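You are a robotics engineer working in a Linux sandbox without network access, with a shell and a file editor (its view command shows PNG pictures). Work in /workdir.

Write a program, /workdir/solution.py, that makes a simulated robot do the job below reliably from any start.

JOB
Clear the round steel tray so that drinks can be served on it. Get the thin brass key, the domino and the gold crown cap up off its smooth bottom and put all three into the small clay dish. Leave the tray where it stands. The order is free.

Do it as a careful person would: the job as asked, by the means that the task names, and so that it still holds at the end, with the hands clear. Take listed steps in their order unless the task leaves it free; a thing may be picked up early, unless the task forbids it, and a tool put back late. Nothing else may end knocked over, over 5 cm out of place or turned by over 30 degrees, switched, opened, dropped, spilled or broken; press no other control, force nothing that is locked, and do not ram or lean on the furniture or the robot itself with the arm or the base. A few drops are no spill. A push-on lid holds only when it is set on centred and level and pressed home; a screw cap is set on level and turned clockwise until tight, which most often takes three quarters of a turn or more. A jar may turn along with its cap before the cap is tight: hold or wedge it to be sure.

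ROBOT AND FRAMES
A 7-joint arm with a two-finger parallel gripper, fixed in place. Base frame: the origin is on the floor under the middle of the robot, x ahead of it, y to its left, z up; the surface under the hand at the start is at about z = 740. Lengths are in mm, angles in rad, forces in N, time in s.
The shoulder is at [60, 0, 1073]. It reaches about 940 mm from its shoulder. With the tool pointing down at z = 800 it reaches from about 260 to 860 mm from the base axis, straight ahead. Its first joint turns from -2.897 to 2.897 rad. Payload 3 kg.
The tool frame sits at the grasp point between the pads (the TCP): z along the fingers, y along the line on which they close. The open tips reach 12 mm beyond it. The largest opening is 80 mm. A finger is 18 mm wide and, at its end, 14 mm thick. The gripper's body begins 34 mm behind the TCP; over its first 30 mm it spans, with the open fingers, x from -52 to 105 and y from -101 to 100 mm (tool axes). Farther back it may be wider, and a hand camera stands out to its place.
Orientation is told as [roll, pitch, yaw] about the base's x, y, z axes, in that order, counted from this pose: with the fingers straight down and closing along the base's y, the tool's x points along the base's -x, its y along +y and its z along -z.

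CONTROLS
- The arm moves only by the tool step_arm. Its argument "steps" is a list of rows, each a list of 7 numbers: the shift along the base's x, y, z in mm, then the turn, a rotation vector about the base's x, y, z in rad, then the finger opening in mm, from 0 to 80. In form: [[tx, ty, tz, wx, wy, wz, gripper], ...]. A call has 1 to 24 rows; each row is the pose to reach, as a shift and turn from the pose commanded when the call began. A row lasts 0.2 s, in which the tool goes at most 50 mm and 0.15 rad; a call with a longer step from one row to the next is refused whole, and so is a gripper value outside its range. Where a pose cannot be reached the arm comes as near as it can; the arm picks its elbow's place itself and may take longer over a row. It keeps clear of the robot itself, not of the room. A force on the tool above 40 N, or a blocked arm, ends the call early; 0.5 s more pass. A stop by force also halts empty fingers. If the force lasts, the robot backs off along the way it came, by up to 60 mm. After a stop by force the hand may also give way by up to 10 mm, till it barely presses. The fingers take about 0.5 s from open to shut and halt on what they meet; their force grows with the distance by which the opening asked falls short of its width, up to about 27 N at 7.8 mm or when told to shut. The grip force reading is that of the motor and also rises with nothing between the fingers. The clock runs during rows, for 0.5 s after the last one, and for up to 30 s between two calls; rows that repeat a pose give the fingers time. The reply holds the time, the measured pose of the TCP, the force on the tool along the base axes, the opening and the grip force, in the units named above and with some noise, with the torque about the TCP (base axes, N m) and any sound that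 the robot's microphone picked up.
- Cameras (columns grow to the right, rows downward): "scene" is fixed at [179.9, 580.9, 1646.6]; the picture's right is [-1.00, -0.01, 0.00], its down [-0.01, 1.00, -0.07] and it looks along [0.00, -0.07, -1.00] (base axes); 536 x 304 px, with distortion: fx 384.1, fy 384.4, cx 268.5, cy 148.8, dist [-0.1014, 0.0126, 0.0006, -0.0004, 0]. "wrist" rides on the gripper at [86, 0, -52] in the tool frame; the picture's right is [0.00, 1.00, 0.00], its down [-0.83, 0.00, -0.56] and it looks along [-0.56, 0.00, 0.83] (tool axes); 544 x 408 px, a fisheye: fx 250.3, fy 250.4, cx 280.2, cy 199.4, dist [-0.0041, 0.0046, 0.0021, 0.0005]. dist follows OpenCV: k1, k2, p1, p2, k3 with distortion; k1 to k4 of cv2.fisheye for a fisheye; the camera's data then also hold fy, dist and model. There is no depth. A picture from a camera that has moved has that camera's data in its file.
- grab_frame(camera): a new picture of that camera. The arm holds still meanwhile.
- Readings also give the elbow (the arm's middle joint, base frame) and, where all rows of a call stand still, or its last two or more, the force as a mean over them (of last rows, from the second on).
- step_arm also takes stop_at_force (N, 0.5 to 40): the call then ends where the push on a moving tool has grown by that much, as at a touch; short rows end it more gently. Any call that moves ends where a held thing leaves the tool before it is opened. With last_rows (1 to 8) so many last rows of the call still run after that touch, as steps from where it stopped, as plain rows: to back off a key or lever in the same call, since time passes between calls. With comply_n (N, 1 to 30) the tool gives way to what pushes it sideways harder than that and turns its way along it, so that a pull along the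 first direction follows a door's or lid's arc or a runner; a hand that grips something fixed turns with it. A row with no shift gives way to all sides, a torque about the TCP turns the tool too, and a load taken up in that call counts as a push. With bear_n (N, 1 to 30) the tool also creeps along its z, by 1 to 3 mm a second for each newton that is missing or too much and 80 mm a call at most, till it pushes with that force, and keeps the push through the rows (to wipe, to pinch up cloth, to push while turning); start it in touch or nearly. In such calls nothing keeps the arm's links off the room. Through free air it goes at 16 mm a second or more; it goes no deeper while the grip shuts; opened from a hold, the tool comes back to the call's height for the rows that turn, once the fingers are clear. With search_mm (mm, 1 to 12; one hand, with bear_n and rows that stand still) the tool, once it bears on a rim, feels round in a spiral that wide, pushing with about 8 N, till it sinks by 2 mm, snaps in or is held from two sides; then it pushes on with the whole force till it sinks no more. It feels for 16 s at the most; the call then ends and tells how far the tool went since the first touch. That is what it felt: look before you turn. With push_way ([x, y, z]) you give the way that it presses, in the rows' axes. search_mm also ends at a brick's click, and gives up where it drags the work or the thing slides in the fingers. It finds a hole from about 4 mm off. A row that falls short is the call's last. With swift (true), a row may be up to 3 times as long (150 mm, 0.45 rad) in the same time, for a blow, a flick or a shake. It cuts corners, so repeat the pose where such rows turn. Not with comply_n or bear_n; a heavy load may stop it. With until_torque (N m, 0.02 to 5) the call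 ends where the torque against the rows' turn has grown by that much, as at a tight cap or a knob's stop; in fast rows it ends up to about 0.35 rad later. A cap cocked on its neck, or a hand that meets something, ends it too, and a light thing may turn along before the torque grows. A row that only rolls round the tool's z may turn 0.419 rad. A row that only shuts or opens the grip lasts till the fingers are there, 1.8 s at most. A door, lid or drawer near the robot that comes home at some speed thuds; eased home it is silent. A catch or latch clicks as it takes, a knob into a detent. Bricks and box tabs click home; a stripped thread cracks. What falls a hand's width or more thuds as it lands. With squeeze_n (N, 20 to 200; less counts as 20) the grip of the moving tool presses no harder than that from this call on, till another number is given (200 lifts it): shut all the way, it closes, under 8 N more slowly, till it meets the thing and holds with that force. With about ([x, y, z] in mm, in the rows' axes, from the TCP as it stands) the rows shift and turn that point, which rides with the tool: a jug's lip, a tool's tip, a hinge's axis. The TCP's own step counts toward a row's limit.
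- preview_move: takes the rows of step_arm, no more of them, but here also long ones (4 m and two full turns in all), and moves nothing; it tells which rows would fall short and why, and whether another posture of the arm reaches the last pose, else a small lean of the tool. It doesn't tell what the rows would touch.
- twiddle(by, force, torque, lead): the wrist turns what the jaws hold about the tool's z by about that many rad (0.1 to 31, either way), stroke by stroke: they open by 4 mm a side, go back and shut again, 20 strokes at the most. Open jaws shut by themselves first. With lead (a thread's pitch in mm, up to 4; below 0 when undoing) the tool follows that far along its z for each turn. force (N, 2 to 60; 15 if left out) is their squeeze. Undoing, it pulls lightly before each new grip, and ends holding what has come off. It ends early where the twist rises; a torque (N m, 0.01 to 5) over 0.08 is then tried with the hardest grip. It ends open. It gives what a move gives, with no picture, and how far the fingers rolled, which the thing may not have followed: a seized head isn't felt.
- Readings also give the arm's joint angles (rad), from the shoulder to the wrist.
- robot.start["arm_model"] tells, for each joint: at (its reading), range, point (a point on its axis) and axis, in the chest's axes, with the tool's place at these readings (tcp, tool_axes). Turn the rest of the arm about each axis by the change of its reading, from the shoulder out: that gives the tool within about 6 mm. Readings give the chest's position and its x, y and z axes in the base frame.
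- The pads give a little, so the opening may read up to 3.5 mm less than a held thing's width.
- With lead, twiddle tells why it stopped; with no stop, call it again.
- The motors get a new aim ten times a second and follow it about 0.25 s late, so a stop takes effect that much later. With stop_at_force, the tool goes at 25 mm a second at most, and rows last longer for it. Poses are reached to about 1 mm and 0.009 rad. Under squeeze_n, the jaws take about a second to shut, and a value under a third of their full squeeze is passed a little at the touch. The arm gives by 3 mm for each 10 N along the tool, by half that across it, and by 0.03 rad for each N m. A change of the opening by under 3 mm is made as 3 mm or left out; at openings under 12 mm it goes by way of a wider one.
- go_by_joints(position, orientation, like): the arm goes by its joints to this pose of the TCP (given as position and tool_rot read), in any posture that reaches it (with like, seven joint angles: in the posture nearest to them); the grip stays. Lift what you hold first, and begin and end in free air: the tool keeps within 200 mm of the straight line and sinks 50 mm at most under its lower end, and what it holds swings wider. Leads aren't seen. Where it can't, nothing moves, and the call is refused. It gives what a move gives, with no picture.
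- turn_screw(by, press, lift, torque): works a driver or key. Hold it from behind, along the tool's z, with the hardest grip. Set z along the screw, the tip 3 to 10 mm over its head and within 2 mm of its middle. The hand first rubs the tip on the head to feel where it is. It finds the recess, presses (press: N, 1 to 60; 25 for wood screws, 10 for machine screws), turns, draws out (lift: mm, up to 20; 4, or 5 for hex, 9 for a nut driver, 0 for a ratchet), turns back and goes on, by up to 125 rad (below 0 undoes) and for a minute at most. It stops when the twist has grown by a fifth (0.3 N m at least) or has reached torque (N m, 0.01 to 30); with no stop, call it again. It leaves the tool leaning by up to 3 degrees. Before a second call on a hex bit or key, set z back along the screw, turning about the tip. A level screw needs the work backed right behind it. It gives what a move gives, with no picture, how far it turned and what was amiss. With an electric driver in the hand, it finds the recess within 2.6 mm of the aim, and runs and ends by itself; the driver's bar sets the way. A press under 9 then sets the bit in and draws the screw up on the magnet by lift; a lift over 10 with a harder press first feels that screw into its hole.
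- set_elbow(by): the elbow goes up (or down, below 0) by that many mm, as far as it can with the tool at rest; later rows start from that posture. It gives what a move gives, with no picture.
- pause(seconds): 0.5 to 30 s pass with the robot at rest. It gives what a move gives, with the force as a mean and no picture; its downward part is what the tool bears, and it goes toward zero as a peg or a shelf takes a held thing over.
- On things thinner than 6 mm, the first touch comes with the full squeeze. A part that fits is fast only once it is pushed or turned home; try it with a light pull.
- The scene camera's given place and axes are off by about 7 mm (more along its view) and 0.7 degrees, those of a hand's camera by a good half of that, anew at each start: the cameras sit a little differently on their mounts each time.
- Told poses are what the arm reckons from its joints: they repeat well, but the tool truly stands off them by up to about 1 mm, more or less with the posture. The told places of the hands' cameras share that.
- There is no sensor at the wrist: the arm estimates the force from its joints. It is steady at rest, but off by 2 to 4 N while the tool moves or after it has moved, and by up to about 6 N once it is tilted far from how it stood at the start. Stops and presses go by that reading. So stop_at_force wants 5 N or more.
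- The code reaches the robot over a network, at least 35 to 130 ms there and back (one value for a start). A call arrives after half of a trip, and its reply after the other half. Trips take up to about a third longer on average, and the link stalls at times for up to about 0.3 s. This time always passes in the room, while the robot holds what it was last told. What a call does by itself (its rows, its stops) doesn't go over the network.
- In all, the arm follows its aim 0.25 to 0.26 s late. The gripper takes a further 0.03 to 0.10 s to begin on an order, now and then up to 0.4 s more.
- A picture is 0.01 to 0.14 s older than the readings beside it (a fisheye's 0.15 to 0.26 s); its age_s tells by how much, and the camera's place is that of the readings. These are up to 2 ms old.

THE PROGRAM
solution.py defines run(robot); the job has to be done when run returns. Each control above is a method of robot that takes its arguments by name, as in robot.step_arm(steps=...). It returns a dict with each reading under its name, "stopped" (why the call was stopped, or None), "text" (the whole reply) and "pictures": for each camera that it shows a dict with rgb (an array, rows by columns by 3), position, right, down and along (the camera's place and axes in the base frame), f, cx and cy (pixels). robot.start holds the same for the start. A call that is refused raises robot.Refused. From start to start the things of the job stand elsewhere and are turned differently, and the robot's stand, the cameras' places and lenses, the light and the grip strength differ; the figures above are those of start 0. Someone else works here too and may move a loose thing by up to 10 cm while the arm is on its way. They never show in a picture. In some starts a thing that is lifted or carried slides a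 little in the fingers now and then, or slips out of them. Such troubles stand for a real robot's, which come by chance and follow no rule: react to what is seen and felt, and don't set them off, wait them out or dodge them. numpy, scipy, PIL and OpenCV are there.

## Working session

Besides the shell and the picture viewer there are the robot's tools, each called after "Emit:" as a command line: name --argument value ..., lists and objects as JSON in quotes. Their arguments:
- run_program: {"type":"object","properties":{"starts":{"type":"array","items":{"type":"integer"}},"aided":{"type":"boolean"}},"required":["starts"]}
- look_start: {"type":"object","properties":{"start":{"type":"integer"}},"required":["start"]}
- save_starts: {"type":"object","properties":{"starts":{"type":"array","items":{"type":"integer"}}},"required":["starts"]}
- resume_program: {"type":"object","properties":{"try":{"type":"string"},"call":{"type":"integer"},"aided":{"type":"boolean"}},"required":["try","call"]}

Start 0 reads:
clock: 0.0
position: [350.9, 383.7, 1038.0]
tool_rot: [0.002, 0.0, -0.002]
contact_force: [0.0, 0.0, 0.0]
torque: [0.0, 0.0, 0.0]
width: 79.9
grip_force: 0.0
joint angles: [0.918, -0.159, 0.003, 2.34, 0.002, 0.958, 0.923]
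elbow: [79.0, 25.0, 1398.1]
chest position: [0.1, 0.2, 1073.0]
chest axes: [[1.0, -0.0002, 0.0], [0.0002, 1.0, 0.0], [0.0, 0.0, 1.0]]
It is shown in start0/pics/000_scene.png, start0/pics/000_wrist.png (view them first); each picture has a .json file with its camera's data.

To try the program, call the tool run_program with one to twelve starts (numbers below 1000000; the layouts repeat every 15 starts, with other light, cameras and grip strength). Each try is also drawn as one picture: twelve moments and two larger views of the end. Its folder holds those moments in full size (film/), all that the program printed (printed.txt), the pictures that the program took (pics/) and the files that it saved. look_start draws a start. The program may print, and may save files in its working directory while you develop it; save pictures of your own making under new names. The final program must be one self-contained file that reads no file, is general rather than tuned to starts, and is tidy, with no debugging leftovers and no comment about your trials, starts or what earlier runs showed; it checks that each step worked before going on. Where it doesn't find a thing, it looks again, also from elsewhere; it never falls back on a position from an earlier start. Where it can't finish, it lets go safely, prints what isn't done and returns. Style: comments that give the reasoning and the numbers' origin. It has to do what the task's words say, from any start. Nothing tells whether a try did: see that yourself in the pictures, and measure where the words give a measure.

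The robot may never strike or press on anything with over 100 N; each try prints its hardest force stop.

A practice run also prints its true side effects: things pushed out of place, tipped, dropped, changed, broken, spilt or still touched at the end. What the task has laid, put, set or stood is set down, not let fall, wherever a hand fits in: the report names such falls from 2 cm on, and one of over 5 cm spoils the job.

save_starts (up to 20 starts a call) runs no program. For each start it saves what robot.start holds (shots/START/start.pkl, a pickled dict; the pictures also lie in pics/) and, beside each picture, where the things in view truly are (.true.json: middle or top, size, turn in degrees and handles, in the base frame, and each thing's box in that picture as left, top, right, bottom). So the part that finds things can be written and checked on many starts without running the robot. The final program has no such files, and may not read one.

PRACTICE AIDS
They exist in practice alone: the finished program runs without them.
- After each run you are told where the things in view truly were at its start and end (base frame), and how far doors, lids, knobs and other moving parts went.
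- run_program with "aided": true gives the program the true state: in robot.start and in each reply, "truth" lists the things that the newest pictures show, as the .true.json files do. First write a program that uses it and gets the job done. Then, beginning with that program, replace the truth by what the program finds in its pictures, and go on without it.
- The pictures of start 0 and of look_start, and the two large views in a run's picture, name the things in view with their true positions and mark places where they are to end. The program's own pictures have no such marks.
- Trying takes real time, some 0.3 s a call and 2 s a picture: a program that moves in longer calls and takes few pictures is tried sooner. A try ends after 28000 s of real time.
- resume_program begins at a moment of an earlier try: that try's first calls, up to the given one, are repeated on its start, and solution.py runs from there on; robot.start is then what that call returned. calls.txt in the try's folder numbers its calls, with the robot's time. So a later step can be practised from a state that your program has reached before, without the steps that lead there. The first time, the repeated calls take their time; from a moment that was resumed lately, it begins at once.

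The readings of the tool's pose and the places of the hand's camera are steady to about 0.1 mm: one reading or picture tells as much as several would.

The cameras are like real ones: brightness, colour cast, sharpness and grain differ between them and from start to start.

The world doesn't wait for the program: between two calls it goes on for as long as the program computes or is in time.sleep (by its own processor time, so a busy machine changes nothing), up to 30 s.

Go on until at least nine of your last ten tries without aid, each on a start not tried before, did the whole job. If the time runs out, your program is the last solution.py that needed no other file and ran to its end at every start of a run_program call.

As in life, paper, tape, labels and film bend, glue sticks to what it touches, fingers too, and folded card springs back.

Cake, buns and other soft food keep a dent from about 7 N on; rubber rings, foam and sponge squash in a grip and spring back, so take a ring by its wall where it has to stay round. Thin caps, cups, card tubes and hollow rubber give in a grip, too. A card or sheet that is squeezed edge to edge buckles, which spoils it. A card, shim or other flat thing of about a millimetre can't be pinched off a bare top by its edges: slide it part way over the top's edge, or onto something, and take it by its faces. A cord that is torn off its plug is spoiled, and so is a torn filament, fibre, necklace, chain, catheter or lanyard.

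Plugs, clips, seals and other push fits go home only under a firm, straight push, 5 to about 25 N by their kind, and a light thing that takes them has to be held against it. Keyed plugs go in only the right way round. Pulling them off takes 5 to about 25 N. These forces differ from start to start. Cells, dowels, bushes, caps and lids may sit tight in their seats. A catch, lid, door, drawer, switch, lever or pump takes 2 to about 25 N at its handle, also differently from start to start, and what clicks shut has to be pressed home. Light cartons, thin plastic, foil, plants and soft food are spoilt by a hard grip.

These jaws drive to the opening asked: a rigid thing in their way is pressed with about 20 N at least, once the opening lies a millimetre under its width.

```bash
cd /workdir; ls -laR . | head -50; cat start0/pics/*.json; nproc; python3 -c "import cv2, scipy, numpy; print(cv2.__version__, scipy.__version__, numpy.__version__)"; pip list 2>/dev/null | head -50
```

```text
.:
total 16
drwxr-xr-x  4 agent agent 4096 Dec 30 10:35 .
drwxr-xr-x 22 root  root  4096 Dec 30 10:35 ..
drwxr-xr-x  2 agent agent 4096 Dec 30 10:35 pics
drwxr-xr-x  3 agent agent 4096 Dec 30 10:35 start0

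./pics:
total 8
drwxr-xr-x 2 agent agent 4096 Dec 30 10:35 .
drwxr-xr-x 4 agent agent 4096 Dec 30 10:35 ..

./start0:
total 12
drwxr-xr-x 3 agent agent 4096 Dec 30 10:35 .
drwxr-xr-x 4 agent agent 4096 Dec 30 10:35 ..
drwxr-xr-x 2 agent agent 4096 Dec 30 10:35 pics

./start0/pics:
total 504
drwxr-xr-x 2 agent agent   4096 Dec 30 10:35 .
drwxr-xr-x 3 agent agent   4096 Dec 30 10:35 ..
-rw-r--r-- 1 agent agent    271 Jan  1  1970 000_scene.json
-rw-r--r-- 1 agent agent 217627 Jan  1  1970 000_scene.png
-rw-r--r-- 1 agent agent    268 Jan  1  1970 000_wrist.json
-rw-r--r-- 1 agent agent 276952 Jan  1  1970 000_wrist.png
{"position": [179.9, 580.9, 1646.6], "right": [-1.0, -0.0061, 0.0], "down": [-0.0061, 0.9976, -0.0695], "along": [0.0004, -0.0695, -0.9976], "f": 384.1, "cx": 268.5, "cy": 148.8, "fy": 384.4, "dist": [-0.1014, 0.0126, 0.0006, -0.0004, 0], "model": "radial", "age_s": 0.1}{"position": [264.4, 383.9, 1090.0], "right": [0.001, 1.0, 0.0018], "down": [0.8262, -0.0018, 0.5635], "along": [0.5635, 0.0009, -0.8262], "f": 250.3, "cx": 280.2, "cy": 199.4, "fy": 250.4, "dist": [-0.0041, 0.0046, 0.0021, 0.0005], "model": "fisheye", "age_s": 0.253}2
4.12.0 1.16.1 2.3.5
```

View /workdir/start0/pics/000_scene.png

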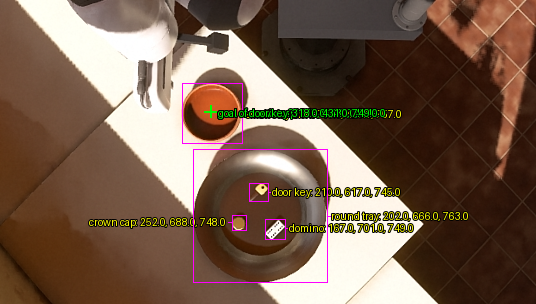

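View /workdir/start0/pics/000_wrist.png

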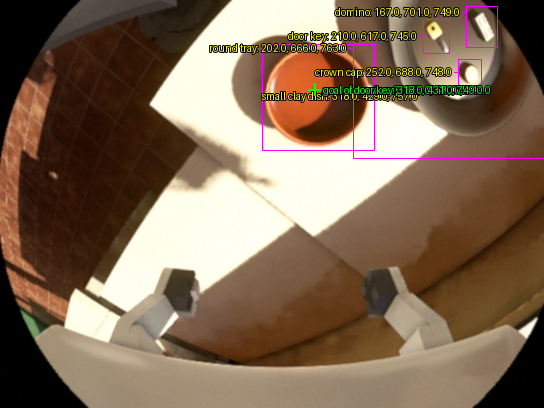

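Emit:
save_starts --starts '[0,1,2,3,4,5,6,7,8,9,10,11,12,13,14]'

```text
shots/0: start.pkl, pics/000_scene.true.json, pics/000_wrist.true.json
shots/1: start.pkl, pics/000_scene.true.json, pics/000_wrist.true.json
shots/2: start.pkl, pics/000_scene.true.json, pics/000_wrist.true.json
shots/3: start.pkl, pics/000_scene.true.json, pics/000_wrist.true.json
shots/4: start.pkl, pics/000_scene.true.json, pics/000_wrist.true.json
shots/5: start.pkl, pics/000_scene.true.json, pics/000_wrist.true.json
shots/6: start.pkl, pics/000_scene.true.json, pics/000_wrist.true.json
shots/7: start.pkl, pics/000_scene.true.json, pics/000_wrist.true.json
shots/8: start.pkl, pics/000_scene.true.json, pics/000_wrist.true.json
shots/9: start.pkl, pics/000_scene.true.json, pics/000_wrist.true.json
shots/10: start.pkl, pics/000_scene.true.json, pics/000_wrist.true.json
shots/11: start.pkl, pics/000_scene.true.json, pics/000_wrist.true.json
shots/12: start.pkl, pics/000_scene.true.json, pics/000_wrist.true.json
shots/13: start.pkl, pics/000_scene.true.json, pics/000_wrist.true.json
shots/14: start.pkl, pics/000_scene.true.json, pics/000_wrist.true.json
```

```bash
cd /workdir; ls -R shots | head -30; cat shots/0/pics/*.true.json
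```

```text
shots:
0
1
10
11
12
13
14
2
3
4
5
6
7
8
9

shots/0:
pics
start.pkl

shots/0/pics:
000_scene.json
000_scene.png
000_scene.true.json
000_wrist.json
000_wrist.png
000_wrist.true.json

shots/1:
{"time_s": 0.0, "things": [{"name": "domino", "centre": [167.0, 701.0, 749.0], "size": [44.0, 22.0, 10.0], "yaw": 45.0, "tilt": 0, "foot_top_z": [744.0, 754.0], "box": [265, 219, 285, 239]}, {"name": "small clay dish", "centre": [318.0, 429.0, 757.0], "size": [136.0, 138.0, 35.0], "yaw": -106.0, "tilt": 0, "foot_top_z": [740.0, 775.0], "box": [182, 83, 242, 143]}, {"name": "crown cap", "centre": [252.0, 688.0, 748.0], "size": [33.0, 34.0, 8.0], "yaw": 45.0, "tilt": 0, "foot_top_z": [744.0, 752.0], "box": [232, 215, 246, 230]}, {"name": "door key", "centre": [210.0, 617.0, 745.0], "size": [50.0, 23.0, 2.0], "yaw": 45.0, "tilt": 0, "foot_top_z": [744.0, 746.0], "box": [249, 183, 268, 201]}, {"name": "round tray", "centre": [202.0, 666.0, 763.0], "size": [300.0, 285.0, 46.0], "yaw": 45.0, "tilt": 0, "foot_top_z": [740.0, 786.0], "box": [193, 149, 327, 282]}]}{"time_s": 0.0, "things": [{"name": "domino", "centre": [167.0, 701.0, 749.0], "size": [44.0, 22.0, 10.0], "yaw": 45.0, "tilt": 0, "foot_top_z": [744.0, 754.0], "box": [466, 6, 497, 47]}, {"name": "small clay dish", "centre": [318.0, 429.0, 757.0], "size": [136.0, 138.0, 35.0], "yaw": -106.0, "tilt": 0, "foot_top_z": [740.0, 775.0], "box": [262, 44, 374, 150]}, {"name": "crown cap", "centre": [252.0, 688.0, 748.0], "size": [33.0, 34.0, 8.0], "yaw": 45.0, "tilt": 0, "foot_top_z": [744.0, 752.0], "box": [458, 59, 481, 87]}, {"name": "door key", "centre": [210.0, 617.0, 745.0], "size": [50.0, 23.0, 2.0], "yaw": 45.0, "tilt": 0, "foot_top_z": [744.0, 746.0], "box": [423, 19, 449, 53]}, {"name": "round tray", "centre": [202.0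, 666.0, 763.0], "size": [300.0, 285.0, 46.0], "yaw": 45.0, "tilt": 0, "foot_top_z": [740.0, 786.0], "box": [353, -81, 565, 158]}]}
```

```bash
cd /workdir; cat > show.py <<'E'
import pickle, json, numpy as np, cv2, sys
np.set_printoptions(suppress=True, precision=3, linewidth=160)
for s in range(15):
    d=pickle.load(open(f'shots/{s}/start.pkl','rb'))
    if s==0:
        for k,v in d.items():
            if k!='pictures': print(k,v)
        print({k:{a:(b if a!='rgb' else b.shape) for a,b in v.items()} for k,v in d['pictures'].items()})
    print('---',s,d['position'],d['tool_rot'],d.get('chest position',d.get('chest_position')), 'scene',d['pictures']['scene']['position'],d['pictures']['scene']['along'],d['pictures']['scene']['f'],d['pictures']['scene']['rgb'].shape,d['pictures']['wrist']['f'],d['pictures']['wrist']['rgb'].shape)
    for t in json.load(open(f'shots/{s}/pics/000_scene.true.json'))['things']:
        print('   ',t['name'],t['centre'],t['size'],t['yaw'],t['tilt'],t['foot_top_z'],t['box'])
E
python3 show.py
python3 - <<'E'
import pickle, numpy as np, cv2
for cam in ['scene','wrist']:
    ims=[]
    for s in range(15):
        d=pickle.load(open(f'/workdir/shots/{s}/start.pkl','rb'))
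        im=d['pictures'][cam]['rgb'][:,:,::-1].copy()
        im=cv2.resize(im,(536,304) if cam=='scene' else (544,408))
        cv2.putText(im,str(s),(5,20),0,0.7,(0,255,0),2)
        ims.append(im)
    cv2.imwrite(f'/workdir/m_{cam}.png',np.vstack([np.hstack(ims[i:i+3]) for i in range(0,15,3)]))
E
```

```text
stopped None
text clock: 0.0
position: [350.9, 383.7, 1038.0]
tool_rot: [0.002, 0.0, -0.002]
contact_force: [0.0, 0.0, 0.0]
torque: [0.0, 0.0, 0.0]
width: 79.9
grip_force: 0.0
joint angles: [0.918, -0.159, 0.003, 2.34, 0.002, 0.958, 0.923]
elbow: [79.0, 25.0, 1398.1]
chest position: [0.1, 0.2, 1073.0]
chest axes: [[1.0, -0.0002, 0.0], [0.0002, 1.0, 0.0], [0.0, 0.0, 1.0]]
clock 0.0
position [350.9, 383.7, 1038.0]
tool_rot [0.002, 0.0, -0.002]
contact_force [0.0, 0.0, 0.0]
torque [0.0, 0.0, 0.0]
width 79.9
grip_force 0.0
joint angles [0.918, -0.159, 0.003, 2.34, 0.002, 0.958, 0.923]
elbow [79.0, 25.0, 1398.1]
chest position [0.1, 0.2, 1073.0]
chest axes [[1.0, -0.0002, 0.0], [0.0002, 1.0, 0.0], [0.0, 0.0, 1.0]]
arm_model {'at': [0.91874, -0.1583, 0.00349, 2.34101, 0.00122, 0.95766, 0.92276], 'range': [[-2.86234, 2.86234], [-1.72788, 1.72788], [-2.86234, 2.86234], [0.10472, 3.03687], [-2.86234, 2.86234], [-0.57596, 3.12414], [-3.64774, 2.07694]], 'point': [[60.0, 0.0, 0.0], [60.0, 0.0, 0.0], [29.8, -39.6, 312.1], [79.0, 25.4, 325.1], [297.6, 313.6, 172.0], [297.6, 313.6, 172.0], [350.8, 383.8, 65.1]], 'axis': [[0.0, 0.0, 1.0], [-0.7949, 0.6068, 0.0], [-0.0956, -0.1252, 0.9875], [-0.797, 0.604, -0.0005], [0.4947, 0.6521, -0.5745], [-0.7965, 0.6046, 0.0005], [0.0003, 0.0012, -1.0]], 'slides': [False, False, False, False, False, False, False], 'tcp': [350.8, 383.9, -34.9], 'tool_axes': [[-1.0, 0.0013, -0.0003], [0.0013, 1.0, 0.0012], [0.0003, 0.0012, -1.0]]}
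{'scene': {'position': array([ 179.9,  580.9, 1646.6]), 'right': array([-1.   , -0.006,  0.   ]), 'down': array([-0.006,  0.998, -0.07 ]), 'along': array([ 0.   , -0.07 , -0.998]), 'f': 384.1, 'cx': 268.5, 'cy': 148.8, 'fy': 384.4, 'dist': array([-0.101,  0.013,  0.001, -0.   ,  0.   ]), 'model': 'radial', 'age_s': 0.1, 'rgb': (304, 536, 3)}, 'wrist': {'position': array([ 264.4,  383.9, 1090. ]), 'right': array([0.001, 1.   , 0.002]), 'down': array([ 0.826, -0.002,  0.564]), 'along': array([ 0.564,  0.001, -0.826]), 'f': 250.3, 'cx': 280.2, 'cy': 199.4, 'fy': 250.4, 'dist': array([-0.004,  0.005,  0.002,  0.001]), 'model': 'fisheye', 'age_s': 0.253, 'rgb': (408, 544, 3)}}
--- 0 [350.9, 383.7, 1038.0] [0.002, 0.0, -0.002] [0.1, 0.2, 1073.0] scene [ 179.9  580.9 1646.6] [ 0.    -0.07  -0.998] 384.1 (304, 536, 3) 250.3 (408, 544, 3)
    domino [167.0, 701.0, 749.0] [44.0, 22.0, 10.0] 45.0 0 [744.0, 754.0] [265, 219, 285, 239]
    small clay dish [318.0, 429.0, 757.0] [136.0, 138.0, 35.0] -106.0 0 [740.0, 775.0] [182, 83, 242, 143]
    crown cap [252.0, 688.0, 748.0] [33.0, 34.0, 8.0] 45.0 0 [744.0, 752.0] [232, 215, 246, 230]
    door key [210.0, 617.0, 745.0] [50.0, 23.0, 2.0] 45.0 0 [744.0, 746.0] [249, 183, 268, 201]
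    round tray [202.0, 666.0, 763.0] [300.0, 285.0, 46.0] 45.0 0 [740.0, 786.0] [193, 149, 327, 282]
--- 1 [-218.9, 433.5, 963.8] [0.002, 0.0, -0.002] [0.1, -0.1, 1073.1] scene [ 348.3  406.6 1751.3] [-0.167  0.006 -0.986] 351.4 (304, 536, 3) 250.3 (408, 544, 3)
    domino [43.0, 665.0, 749.0] [44.0, 22.0, 10.0] 45.0 0 [744.0, 754.0] [346, 92, 362, 107]
    small clay dish [449.0, 396.0, 757.0] [136.0, 138.0, 35.0] -158.0 0 [740.0, 775.0] [243, 218, 294, 270]
    crown cap [129.0, 652.0, 748.0] [33.0, 34.0, 8.0] 45.0 0 [744.0, 752.0] [346, 122, 357, 134]
    door key [86.0, 581.0, 745.0] [50.0, 23.0, 2.0] 45.0 0 [744.0, 746.0] [319, 107, 333, 120]
    round tray [79.0, 630.0, 763.0] [300.0, 285.0, 46.0] 45.0 0 [740.0, 786.0] [293, 59, 398, 160]
--- 2 [90.4, 379.1, 1041.6] [0.0, 0.0, 0.0] [-0.0, 0.3, 1073.0] scene [ 373.5  749.9 1612.5] [-0.207 -0.282 -0.937] 339.2 (304, 536, 3) 250.3 (408, 544, 3)
    domino [173.0, 766.0, 749.0] [44.0, 22.0, 10.0] 45.0 0 [744.0, 754.0] [334, 224, 344, 243]
    small clay dish [429.0, 566.0, 757.0] [136.0, 138.0, 35.0] -55.0 0 [740.0, 775.0] [181, 202, 238, 260]
    crown cap [258.0, 753.0, 748.0] [33.0, 34.0, 8.0] 45.0 0 [744.0, 752.0] [303, 243, 316, 257]
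    door key [215.0, 682.0, 745.0] [50.0, 23.0, 2.0] 45.0 0 [744.0, 746.0] [300, 207, 310, 227]
--- 3 [375.1, 307.0, 1034.6] [-0.002, 0.0, 0.002] [-0.0, -0.0, 1072.9] scene [ -39.9  505.  1630.2] [ 0.356 -0.119 -0.927] 384.1 (304, 536, 3) 250.3 (408, 544, 3)
    domino [124.0, 673.0, 749.0] [44.0, 22.0, 10.0] 45.0 0 [744.0, 754.0] [166, 251, 188, 270]
    small clay dish [282.0, 375.0, 757.0] [136.0, 138.0, 35.0] -99.0 0 [740.0, 775.0] [251, 127, 310, 185]
    crown cap [210.0, 660.0, 748.0] [33.0, 34.0, 8.0] 45.0 0 [744.0, 752.0] [167, 215, 182, 230]
    door key [167.0, 589.0, 745.0] [50.0, 23.0, 2.0] 45.0 0 [744.0, 746.0] [199, 224, 220, 239]
--- 4 [49.4, 411.3, 1042.5] [0.0, 0.0, 0.0] [-0.0, 0.2, 1073.0] scene [ 302.6  168.5 1679.2] [-0.192  0.244 -0.951] 268.9 (304, 536, 3) 250.3 (408, 544, 3)
    domino [29.0, 651.0, 749.0] [44.0, 22.0, 10.0] 45.0 0 [744.0, 754.0] [286, 84, 299, 91]
    small clay dish [321.0, 285.0, 757.0] [136.0, 138.0, 35.0] 34.0 0 [740.0, 775.0] [275, 187, 317, 230]
    crown cap [115.0, 638.0, 748.0] [33.0, 34.0, 8.0] 45.0 0 [744.0, 752.0] [303, 99, 312, 106]
    door key [72.0, 567.0, 745.0] [50.0, 23.0, 2.0] 45.0 0 [744.0, 746.0] [282, 107, 295, 113]
    round tray [64.0, 616.0, 763.0] [300.0, 285.0, 46.0] 45.0 0 [740.0, 786.0] [255, 61, 335, 132]
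--- 5 [465.2, 250.5, 998.0] [0.0, 0.0, 0.0] [0.2, -0.1, 1073.1] scene [ 624.1  583.9 1964. ] [-0.331 -0.125 -0.935] 384.1 (304, 536, 3) 250.3 (408, 544, 3)
    domino [112.0, 663.0, 749.0] [44.0, 22.0, 10.0] 45.0 0 [744.0, 754.0] [335, 142, 347, 156]
    small clay dish [456.0, 437.0, 757.0] [136.0, 138.0, 35.0] 25.0 0 [740.0, 775.0] [216, 198, 262, 243]
    crown cap [197.0, 650.0, 748.0] [33.0, 34.0, 8.0] 45.0 0 [744.0, 752.0] [324, 165, 335, 176]
    door key [154.0, 579.0, 745.0] [50.0, 23.0, 2.0] 45.0 0 [744.0, 746.0] [307, 144, 317, 158]
--- 6 [162.8, 373.0, 1008.9] [0.0, 0.0, -0.001] [-0.2, 0.0, 1072.8] scene [ 199.3  520.6 1637.2] [-0.122 -0.19  -0.974] 384.1 (304, 536, 3) 250.3 (408, 544, 3)
    domino [49.0, 600.0, 749.0] [44.0, 22.0, 10.0] 45.0 0 [744.0, 754.0] [336, 223, 349, 244]
    small clay dish [257.0, 364.0, 757.0] [136.0, 138.0, 35.0] -3.0 0 [740.0, 775.0] [178, 164, 241, 226]
    crown cap [134.0, 587.0, 748.0] [33.0, 34.0, 8.0] 45.0 0 [744.0, 752.0] [301, 242, 316, 257]
    door key [92.0, 516.0, 745.0] [50.0, 23.0, 2.0] 45.0 0 [744.0, 746.0] [302, 201, 313, 224]
    round tray [84.0, 565.0, 763.0] [300.0, 285.0, 46.0] 45.0 0 [740.0, 786.0] [255, 162, 391, 300]
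--- 7 [385.4, 405.5, 1031.0] [0.0, 0.0, 0.0] [0.1, 0.1, 1073.0] scene [ -42.8  443.1 1606.9] [ 0.355 -0.009 -0.935] 384.1 (304, 536, 3) 250.3 (408, 544, 3)
    domino [83.0, 634.0, 749.0] [44.0, 22.0, 10.0] 45.0 0 [744.0, 754.0] [175, 225, 196, 246]
    small clay dish [357.0, 429.0, 757.0] [136.0, 138.0, 35.0] -63.0 0 [740.0, 775.0] [244, 92, 302, 148]
    crown cap [168.0, 621.0, 748.0] [33.0, 34.0, 8.0] 45.0 0 [744.0, 752.0] [186, 191, 201, 206]
    door key [125.0, 550.0, 745.0] [50.0, 23.0, 2.0] 45.0 0 [744.0, 746.0] [215, 208, 234, 227]
    round tray [118.0, 599.0, 763.0] [300.0, 285.0, 46.0] 45.0 0 [740.0, 786.0] [130, 152, 268, 289]
--- 8 [-175.3, 452.4, 977.2] [0.0, 0.0, 0.0] [0.0, -0.1, 1073.0] scene [ 231.7  735.9 1707.5] [-0.039 -0.259 -0.965] 353.0 (304, 536, 3) 250.3 (408, 544, 3)
    domino [86.0, 782.0, 749.0] [44.0, 22.0, 10.0] 45.0 0 [744.0, 754.0] [320, 245, 335, 264]
    small clay dish [510.0, 491.0, 757.0] [136.0, 138.0, 35.0] -42.0 0 [740.0, 775.0] [132, 144, 184, 195]
    crown cap [172.0, 768.0, 748.0] [33.0, 34.0, 8.0] 45.0 0 [744.0, 752.0] [288, 247, 301, 261]
    door key [129.0, 697.0, 745.0] [50.0, 23.0, 2.0] 45.0 0 [744.0, 746.0] [300, 215, 314, 233]
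--- 9 [403.5, 269.2, 1023.1] [0.0, 0.0, 0.0] [-0.2, -0.1, 1073.1] scene [ -29.6  452.1 1705.2] [ 0.295  0.011 -0.955] 384.1 (304, 536, 3) 250.3 (408, 544, 3)
    domino [161.0, 783.0, 749.0] [44.0, 22.0, 10.0] 45.0 0 [744.0, 754.0] [134, 176, 152, 194]
    small clay dish [262.0, 343.0, 757.0] [136.0, 138.0, 35.0] -111.0 0 [740.0, 775.0] [289, 125, 343, 179]
    crown cap [247.0, 770.0, 748.0] [33.0, 34.0, 8.0] 45.0 0 [744.0, 752.0] [147, 148, 159, 160]
    door key [204.0, 699.0, 745.0] [50.0, 23.0, 2.0] 45.0 0 [744.0, 746.0] [170, 164, 186, 179]
--- 10 [-51.6, 428.4, 1042.5] [0.0, 0.0, -0.002] [0.2, -0.1, 1073.0] scene [ 133.3  491.4 1734.6] [ 0.22   0.08  -0.972] 384.1 (304, 536, 3) 250.3 (408, 544, 3)
    domino [210.0, 832.0, 749.0] [44.0, 22.0, 10.0] 45.0 0 [744.0, 754.0] [155, 162, 169, 180]
    small clay dish [480.0, 474.0, 757.0] [136.0, 138.0, 35.0] 16.0 0 [740.0, 775.0] [298, 97, 350, 149]
    crown cap [296.0, 819.0, 748.0] [33.0, 34.0, 8.0] 45.0 0 [744.0, 752.0] [174, 137, 186, 150]
    door key [253.0, 748.0, 745.0] [50.0, 23.0, 2.0] 45.0 0 [744.0, 746.0] [194, 158, 205, 177]
--- 11 [-140.5, 489.6, 988.1] [0.002, 0.002, 0.0] [-0.1, 0.1, 1072.9] scene [ 251.4  174.3 1681.9] [-0.085  0.211 -0.974] 274.5 (304, 536, 3) 250.3 (408, 544, 3)
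    domino [22.0, 573.0, 749.0] [44.0, 22.0, 10.0] 45.0 0 [744.0, 754.0] [244, 82, 257, 92]
    small clay dish [406.0, 309.0, 757.0] [136.0, 138.0, 35.0] 166.0 0 [740.0, 775.0] [305, 171, 347, 214]
    crown cap [108.0, 560.0, 748.0] [33.0, 34.0, 8.0] 45.0 0 [744.0, 752.0] [266, 94, 275, 103]
    door key [65.0, 489.0, 745.0] [50.0, 23.0, 2.0] 45.0 0 [744.0, 746.0] [245, 108, 259, 116]
    round tray [57.0, 538.0, 763.0] [300.0, 285.0, 46.0] 45.0 0 [740.0, 786.0] [213, 58, 298, 135]
--- 12 [-22.0, 409.9, 1039.3] [0.0, 0.0, 0.0] [-0.0, -0.0, 1073.0] scene [  36.8  629.1 1668. ] [ 0.176 -0.081 -0.981] 384.1 (304, 536, 3) 250.3 (408, 544, 3)
    domino [121.0, 818.0, 749.0] [44.0, 22.0, 10.0] 45.0 0 [744.0, 754.0] [171, 220, 192, 235]
    small clay dish [227.0, 513.0, 757.0] [136.0, 138.0, 35.0] -147.0 0 [740.0, 775.0] [252, 103, 311, 162]
    crown cap [207.0, 805.0, 748.0] [33.0, 34.0, 8.0] 45.0 0 [744.0, 752.0] [167, 184, 182, 199]
    door key [164.0, 733.0, 745.0] [50.0, 23.0, 2.0] 45.0 0 [744.0, 746.0] [198, 191, 219, 204]
--- 13 [334.1, 375.9, 1053.3] [0.0, 0.0, 0.0] [0.2, 0.1, 1073.1] scene [ 591.2  796.7 1578.6] [-0.303 -0.26  -0.917] 347.1 (304, 536, 3) 250.3 (408, 544, 3)
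    domino [310.0, 791.0, 749.0] [44.0, 22.0, 10.0] 45.0 0 [744.0, 754.0] [335, 194, 346, 213]
    small clay dish [565.0, 596.0, 757.0] [136.0, 138.0, 35.0] 28.0 0 [740.0, 775.0] [182, 199, 241, 259]
    crown cap [396.0, 778.0, 748.0] [33.0, 34.0, 8.0] 45.0 0 [744.0, 752.0] [308, 220, 323, 234]
    door key [353.0, 707.0, 745.0] [50.0, 23.0, 2.0] 45.0 0 [744.0, 746.0] [298, 185, 308, 206]
--- 14 [-170.9, 478.6, 1034.3] [0.0, 0.0, 0.0] [0.1, -0.1, 1072.9] scene [ 163.   785.2 1682.5] [-0.049 -0.256 -0.965] 384.1 (304, 536, 3) 250.3 (408, 544, 3)
    domino [75.0, 793.0, 749.0] [44.0, 22.0, 10.0] 45.0 0 [744.0, 754.0] [294, 241, 311, 261]
    small clay dish [381.0, 602.0, 757.0] [136.0, 138.0, 35.0] 170.0 0 [740.0, 775.0] [133, 165, 192, 223]
    crown cap [160.0, 780.0, 748.0] [33.0, 34.0, 8.0] 45.0 0 [744.0, 752.0] [259, 244, 274, 259]
    door key [118.0, 709.0, 745.0] [50.0, 23.0, 2.0] 45.0 0 [744.0, 746.0] [271, 209, 287, 228]
```

View /workdir/m_scene.png

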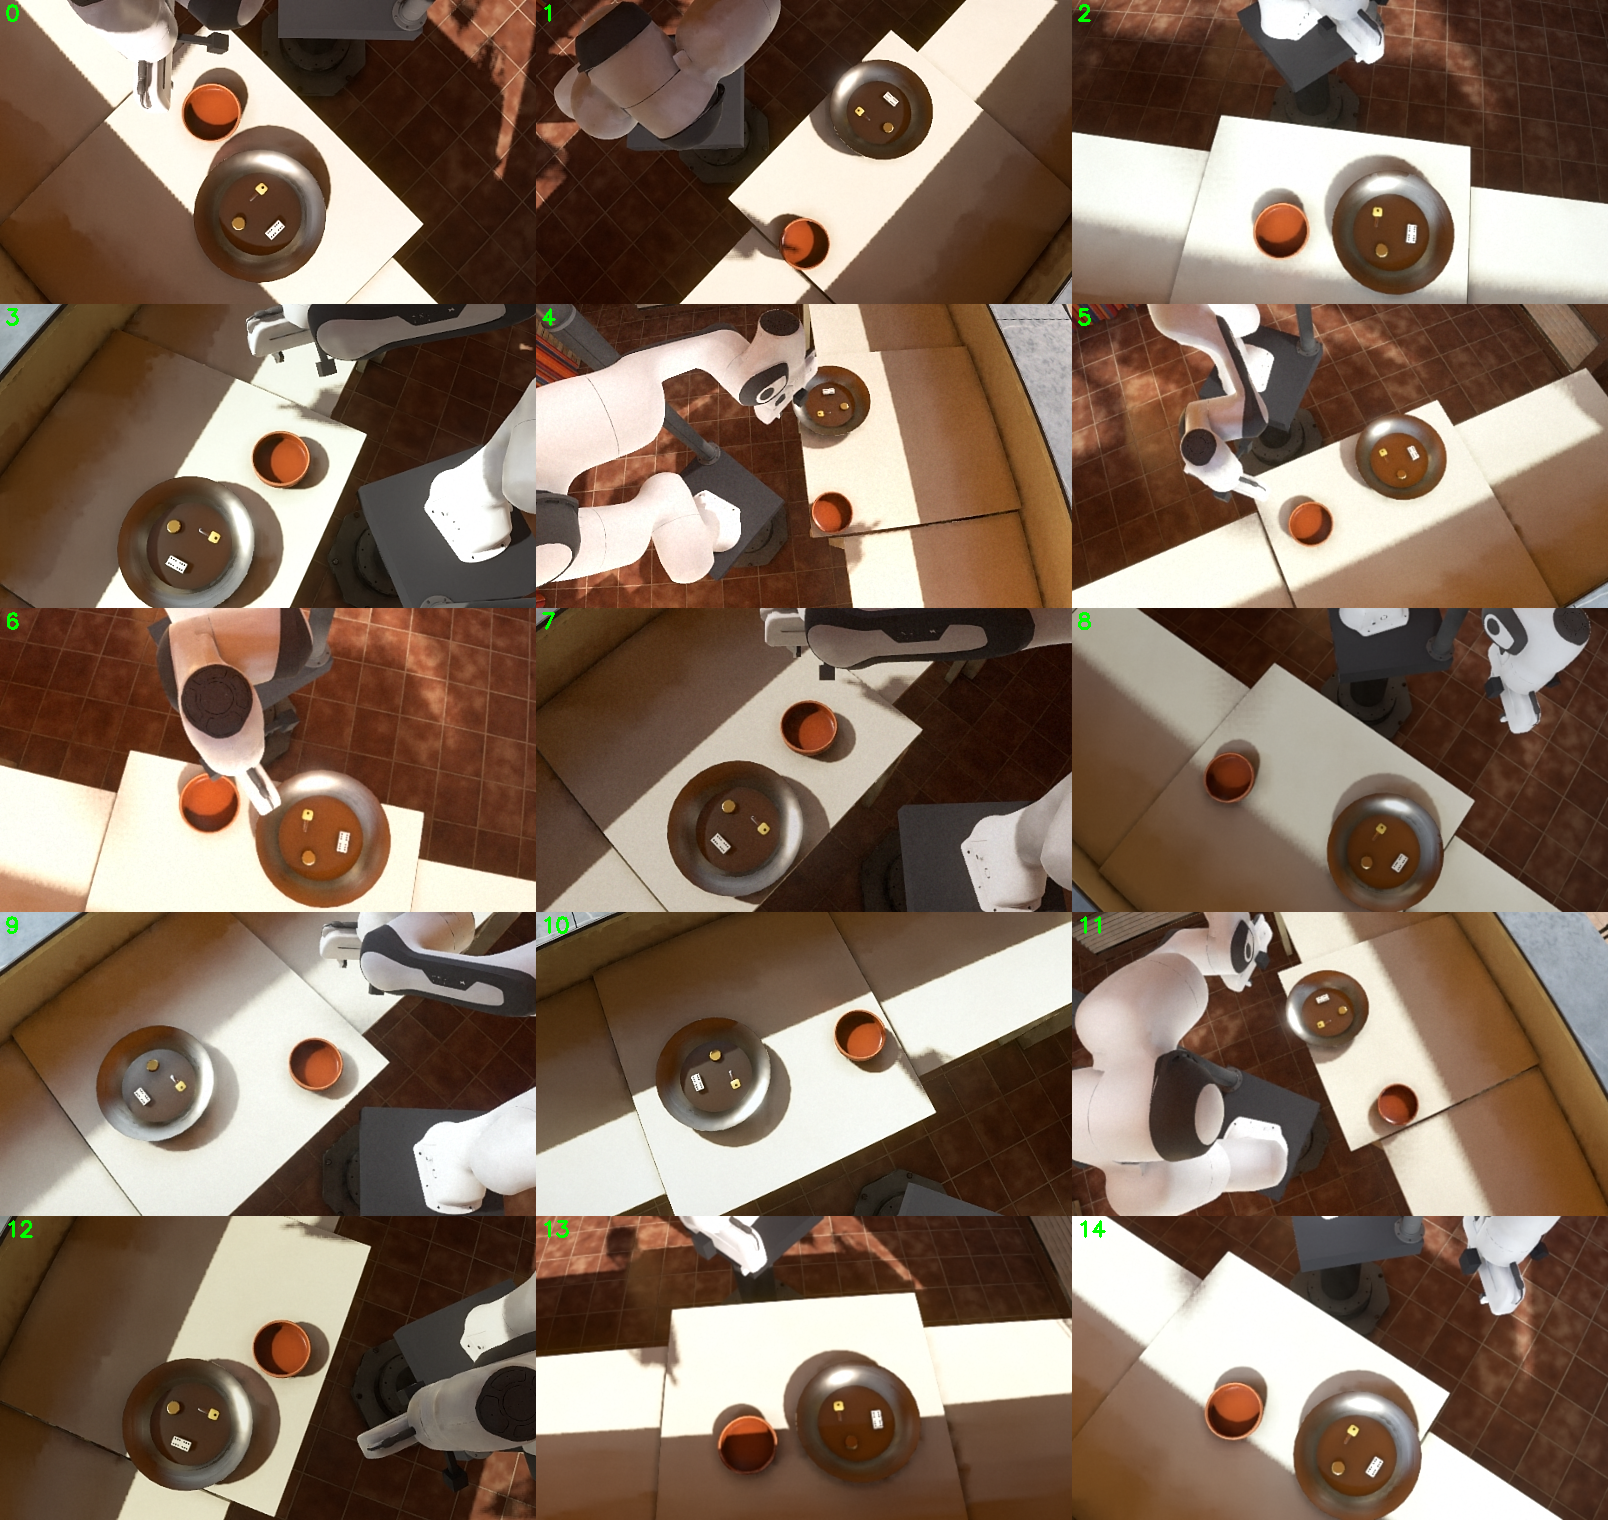

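View /workdir/m_wrist.png

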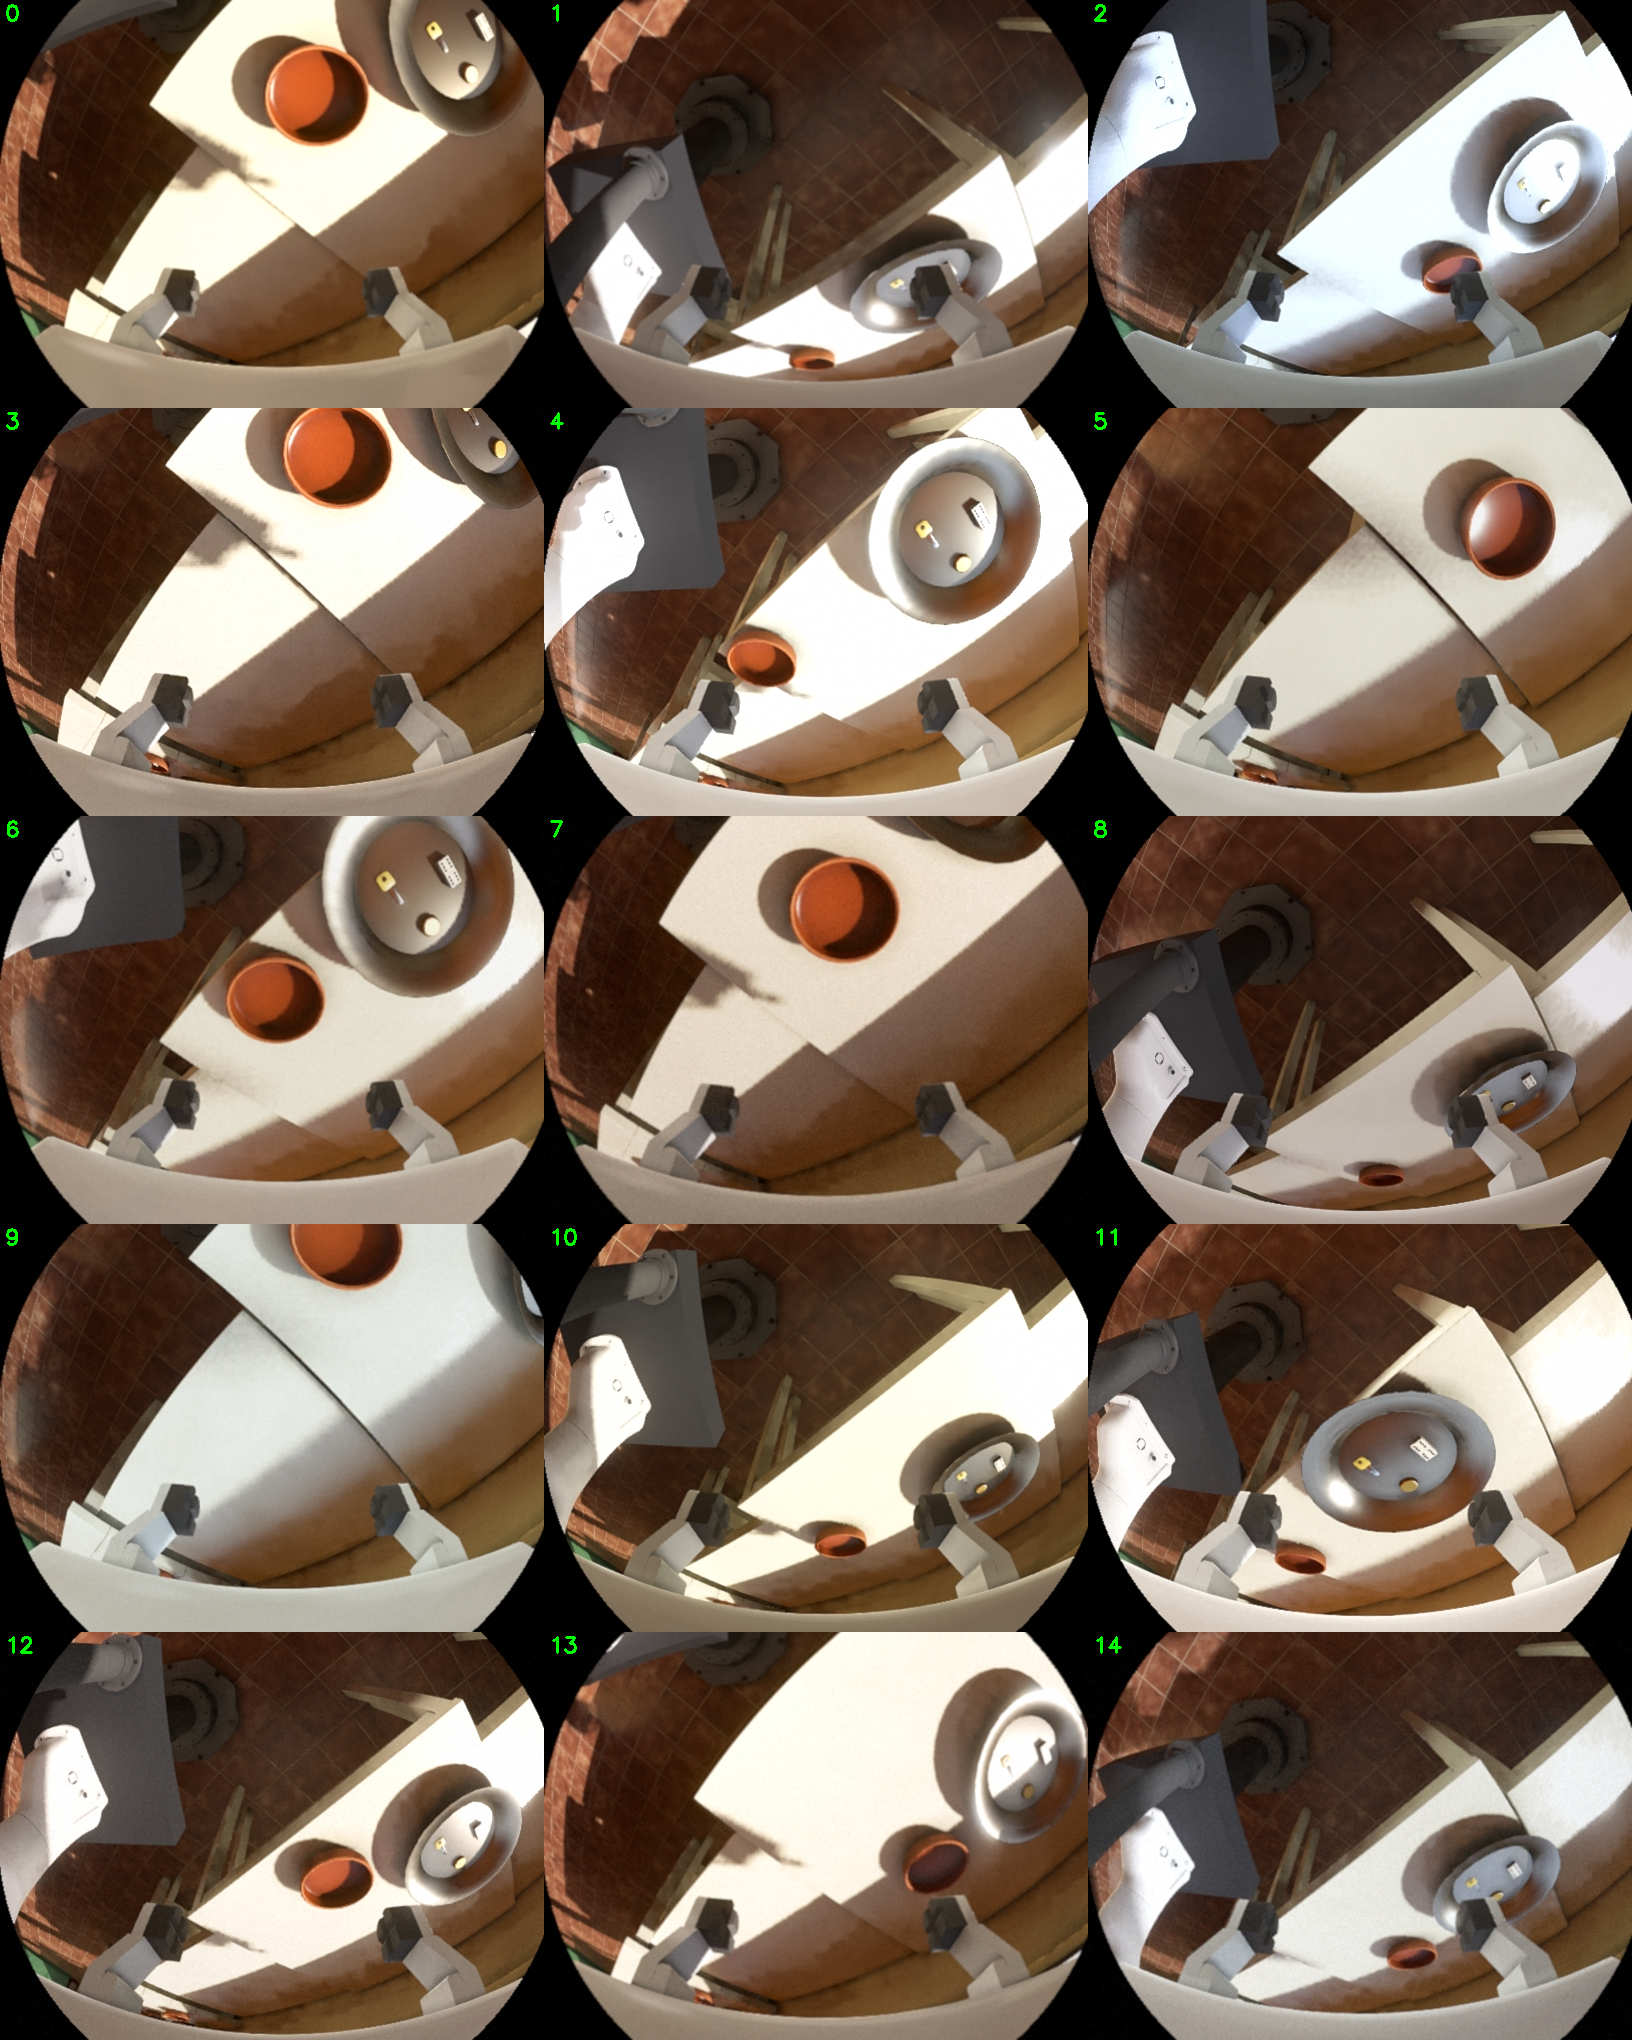

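```bash
cd /workdir; mkdir -p dev; cat > dev/base.py <<'E'
import numpy as np, cv2, pickle
from scipy.spatial.transform import Rotation as Rot
np.set_printoptions(suppress=True, precision=3, linewidth=160)
DOWN = np.diag([-1., 1., -1.])
def ori(yaw, pitch=0., roll=0.):
    return Rot.from_euler('yxz', [pitch, roll, yaw]).as_matrix() @ DOWN
class Arm:
    def __init__(s, robot):
        s.r = robot; s.note(robot.start); s.w = 80.; s.n=0
        s.ang = np.zeros(3); s.ang = s.angles()
    def note(s, rep):
        s.rep = rep
        s.p = np.array(rep['position'], float)
        s.R = Rot.from_euler('xyz', rep['tool_rot']).as_matrix() @ DOWN
        return rep
    def angles(s):
        pitch, roll, yaw = Rot.from_matrix(s.R @ DOWN).as_euler('yxz')
        yaw += 2*np.pi*np.round((s.ang[0]-yaw)/2/np.pi)
        return np.array([yaw, pitch, roll])
    def go(s, p, ang=None, w=None, step=40., **kw):
        p = np.array(p, float); ang = s.ang.copy() if ang is None else np.array(ang, float)
        if w is not None: s.w = w
        while True:
            a0 = s.angles(); p0 = s.p
            n = int(max(1, np.ceil(np.linalg.norm(p-p0)/step), np.ceil(np.abs(ang-a0).sum()/0.14)))
            rows = [[*((p-p0)*k/n), *Rot.from_matrix(ori(*(a0+(ang-a0)*k/n)) @ s.R.T).as_rotvec(), s.w] for k in range(1, min(n, 20)+1)]
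            rep = s.note(s.r.step_arm(steps=[[float(v) for v in r] for r in rows], **kw))
            s.ang = a0+(ang-a0)*min(n,20)/n
            print('go', p, ang, '->', s.p-p, s.angles()-ang, 'F', rep['contact_force'], 'w', rep['width'], rep['grip_force'], 't', rep['clock'], rep['stopped'], list(rep.get('pictures',{})))
            if n <= 20 or rep['stopped']: return rep
    def grip(s, w, **kw):
        s.w = w
        rep = s.note(s.r.step_arm(steps=[[0,0,0,0,0,0,w]]*2, **kw))
        print('grip', w, '->', s.p, 'F', rep['contact_force'], 'w', rep['width'], rep['grip_force'], 't', rep['clock'], rep['stopped'])
        return rep
    def look(s, cam='wrist', tag=''):
        rep = s.note(s.r.grab_frame(camera=cam))
        s.n += 1
        pickle.dump(dict(rep), open(f'v{s.n:02d}_{tag}.pkl','wb'))
        return rep
def things(rep):
    t = rep['truth']
    if isinstance(t, dict): t = t['things']
    return {x['name']: x for x in t}
E
cat dev/base.py > solution.py; cat >> solution.py <<'E'
def run(robot):
    a = Arm(robot)
    print(robot.start['truth'])
    T = things(robot.start)
    key = np.array(T['door key']['centre']); c = key + [-8, 49, 0]
    az = np.arctan2(c[1], c[0]-60); u = np.array([np.cos(az), np.sin(az), 0])
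    def cam_at(pos, ang):
        return np.array(pos) - ori(*ang) @ [86, 0, -52]
    ang = [az+np.pi*0.9, 0.4, 0]
    rep = a.go(cam_at([c[0], c[1], 1050], ang), ang)
    print(rep['text'], rep.keys())
    rep=a.look(tag='high'); print(rep['text'], rep.keys())
    a.go(cam_at([c[0], c[1], 930], ang), ang); a.look(tag='mid')
    ang = [np.radians(225), 0.4, 0]
    for nm in ['domino','crown cap','door key']:
        q = np.array(T[nm]['centre'])
        a.go(cam_at([q[0], q[1], 880], ang), ang); a.look(tag=nm.split()[-1])
    a.look('scene', 'scene')
    ang = [np.radians(225), 0, 0]
    head = key - 13*np.array([.707,.707,0])
    a.go([head[0], head[1], 800], ang, 40); a.look(tag='pre')
    a.go([head[0], head[1], 770], ang, 40); a.look(tag='pre2')
    rep=a.go([head[0], head[1], 750], ang, 40, step=2, stop_at_force=6); print(rep['text'])
    rep=robot.pause(seconds=0.5); print(rep['text'])
    a.look(tag='down')
    rep=a.grip(0); print(rep['text'])
    a.look(tag='shut')
    a.go(a.p+[0,0,55], step=15); a.look(tag='lift')
    d = np.array(T['small clay dish']['centre'])
    a.go([d[0], d[1], a.p[2]]); a.look(tag='dish')
    rep=a.go([d[0], d[1], 752], step=3, stop_at_force=6); print(rep['text'])
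    a.grip(35); a.look(tag='rel')
    a.go(a.p+[0,0,80]); a.look(tag='up')
E
```

```text
(no output)
```

Emit:
run_program --starts '[0]' --aided true

```text
start 0: the program crashed; ended at 8 s after 3 calls; force stops 0; side effects: none; picture: runs/002_start0/film.png
truly, at the start (base frame, mm): domino middle [167.0, 701.0, 749.0], turned 45.0 degrees; small clay dish middle [318.0, 429.0, 757.0], turned -106.0 degrees; crown cap middle [252.0, 688.0, 748.0], turned 45.0 degrees; door key middle [210.0, 617.0, 745.0], turned 45.0 degrees; round tray middle [202.0, 666.0, 763.0], turned 45.0 degrees
truly, at the end (base frame, mm): domino middle [167.0, 701.0, 749.0], turned 45.0 degrees; small clay dish middle [318.0, 429.0, 757.0], turned -106.0 degrees; crown cap middle [252.0, 688.0, 748.0], turned 45.0 degrees; door key middle [210.0, 617.0, 745.0], turned 45.0 degrees; round tray middle [202.0, 666.0, 763.0], turned 45.0 degrees
[{'name': 'domino', 'centre': [167.0, 701.0, 749.0], 'size': [44.0, 22.0, 10.0], 'yaw': 45.0, 'tilt': 0, 'foot_top_z': [744.0, 754.0]}, {'name': 'small clay dish', 'centre': [318.0, 429.0, 757.0], 'size': [136.0, 138.0, 35.0], 'yaw': -106.0, 'tilt': 0, 'foot_top_z': [740.0, 775.0]}, {'name': 'crown cap', 'centre': [252.0, 688.0, 748.0], 'size': [33.0, 34.0, 8.0], 'yaw': 45.0, 'tilt': 0, 'foot_top_z': [744.0, 752.0]}, {'name': 'door key', 'centre': [210.0, 617.0, 745.0], 'size': [50.0, 23.0, 2.0], 'yaw': 45.0, 'tilt': 0, 'foot_top_z': [744.0, 746.0]}, {'name': 'round tray', 'centre': [202.0, 666.0, 763.0], 'size': [300.0, 285.0, 46.0], 'yaw': 45.0, 'tilt': 0, 'foot_top_z': [740.0, 786.0]}]
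go [172.487 614.956 968.615] [4.188 0.4   0.   ] -> [ 70.513 -90.256  27.585] [-1.649 -0.156  0.004] F [-0.4, -0.1, 0.0] w 79.9 0.1 t 4.5 None []
go [172.487 614.956 968.615] [4.188 0.4   0.   ] -> [-0.387 -0.456 -0.415] [-0.003 -0.002 -0.001] F [0.1, -0.3, -1.2] w 79.9 0.1 t 7.7 None []
clock: 7.7
position: [172.1, 614.5, 968.2]
tool_rot: [-0.001, 0.398, -2.098]
contact_force: [0.1, -0.3, -1.2]
torque: [0.13, -0.03, 0.12]
width: 79.9
grip_force: 0.1
joint angles: [1.038, 0.246, 0.349, 2.166, -0.529, 0.41, -2.372]
elbow: [112.8, 145.0, 1360.9]
joints allow a turn about the tool's z of: [5.061, -1.571]
chest position: [0.1, 0.2, 1073.0]
chest axes: [[1.0, 0.0, 0.0], [0.0, 1.0, 0.0], [0.0, 0.0, 1.0]] dict_keys(['stopped', 'text', 'clock', 'position', 'tool_rot', 'contact_force', 'torque', 'width', 'grip_force', 'joint angles', 'elbow', "joints allow a turn about the tool's z of", 'chest position', 'chest axes', 'truth', 'pictures'])
Traceback (most recent call last):
  File "solution.py", line 56, in run
    rep=a.look(tag='high'); print(rep['text'], rep.keys())
  File "solution.py", line 37, in look
    rep = s.note(s.r.grab_frame(camera=cam))
  File "solution.py", line 13, in note
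    s.p = np.array(rep['position'], float)
                   ~~~^^^^^^^^^^^^
KeyError: 'position'
```

```bash
cd /workdir; python3 - <<'E'
for f in ['dev/base.py','solution.py']:
    s=open(f).read()
    s=s.replace("rep = s.note(s.r.grab_frame(camera=cam))","rep = s.r.grab_frame(camera=cam)").replace("pickle.dump(dict(rep),","pickle.dump(dict(rep, p=s.p, R=s.R, width=s.rep['width']),")
    open(f,'w').write(s)
E
```

```text
(no output)
```

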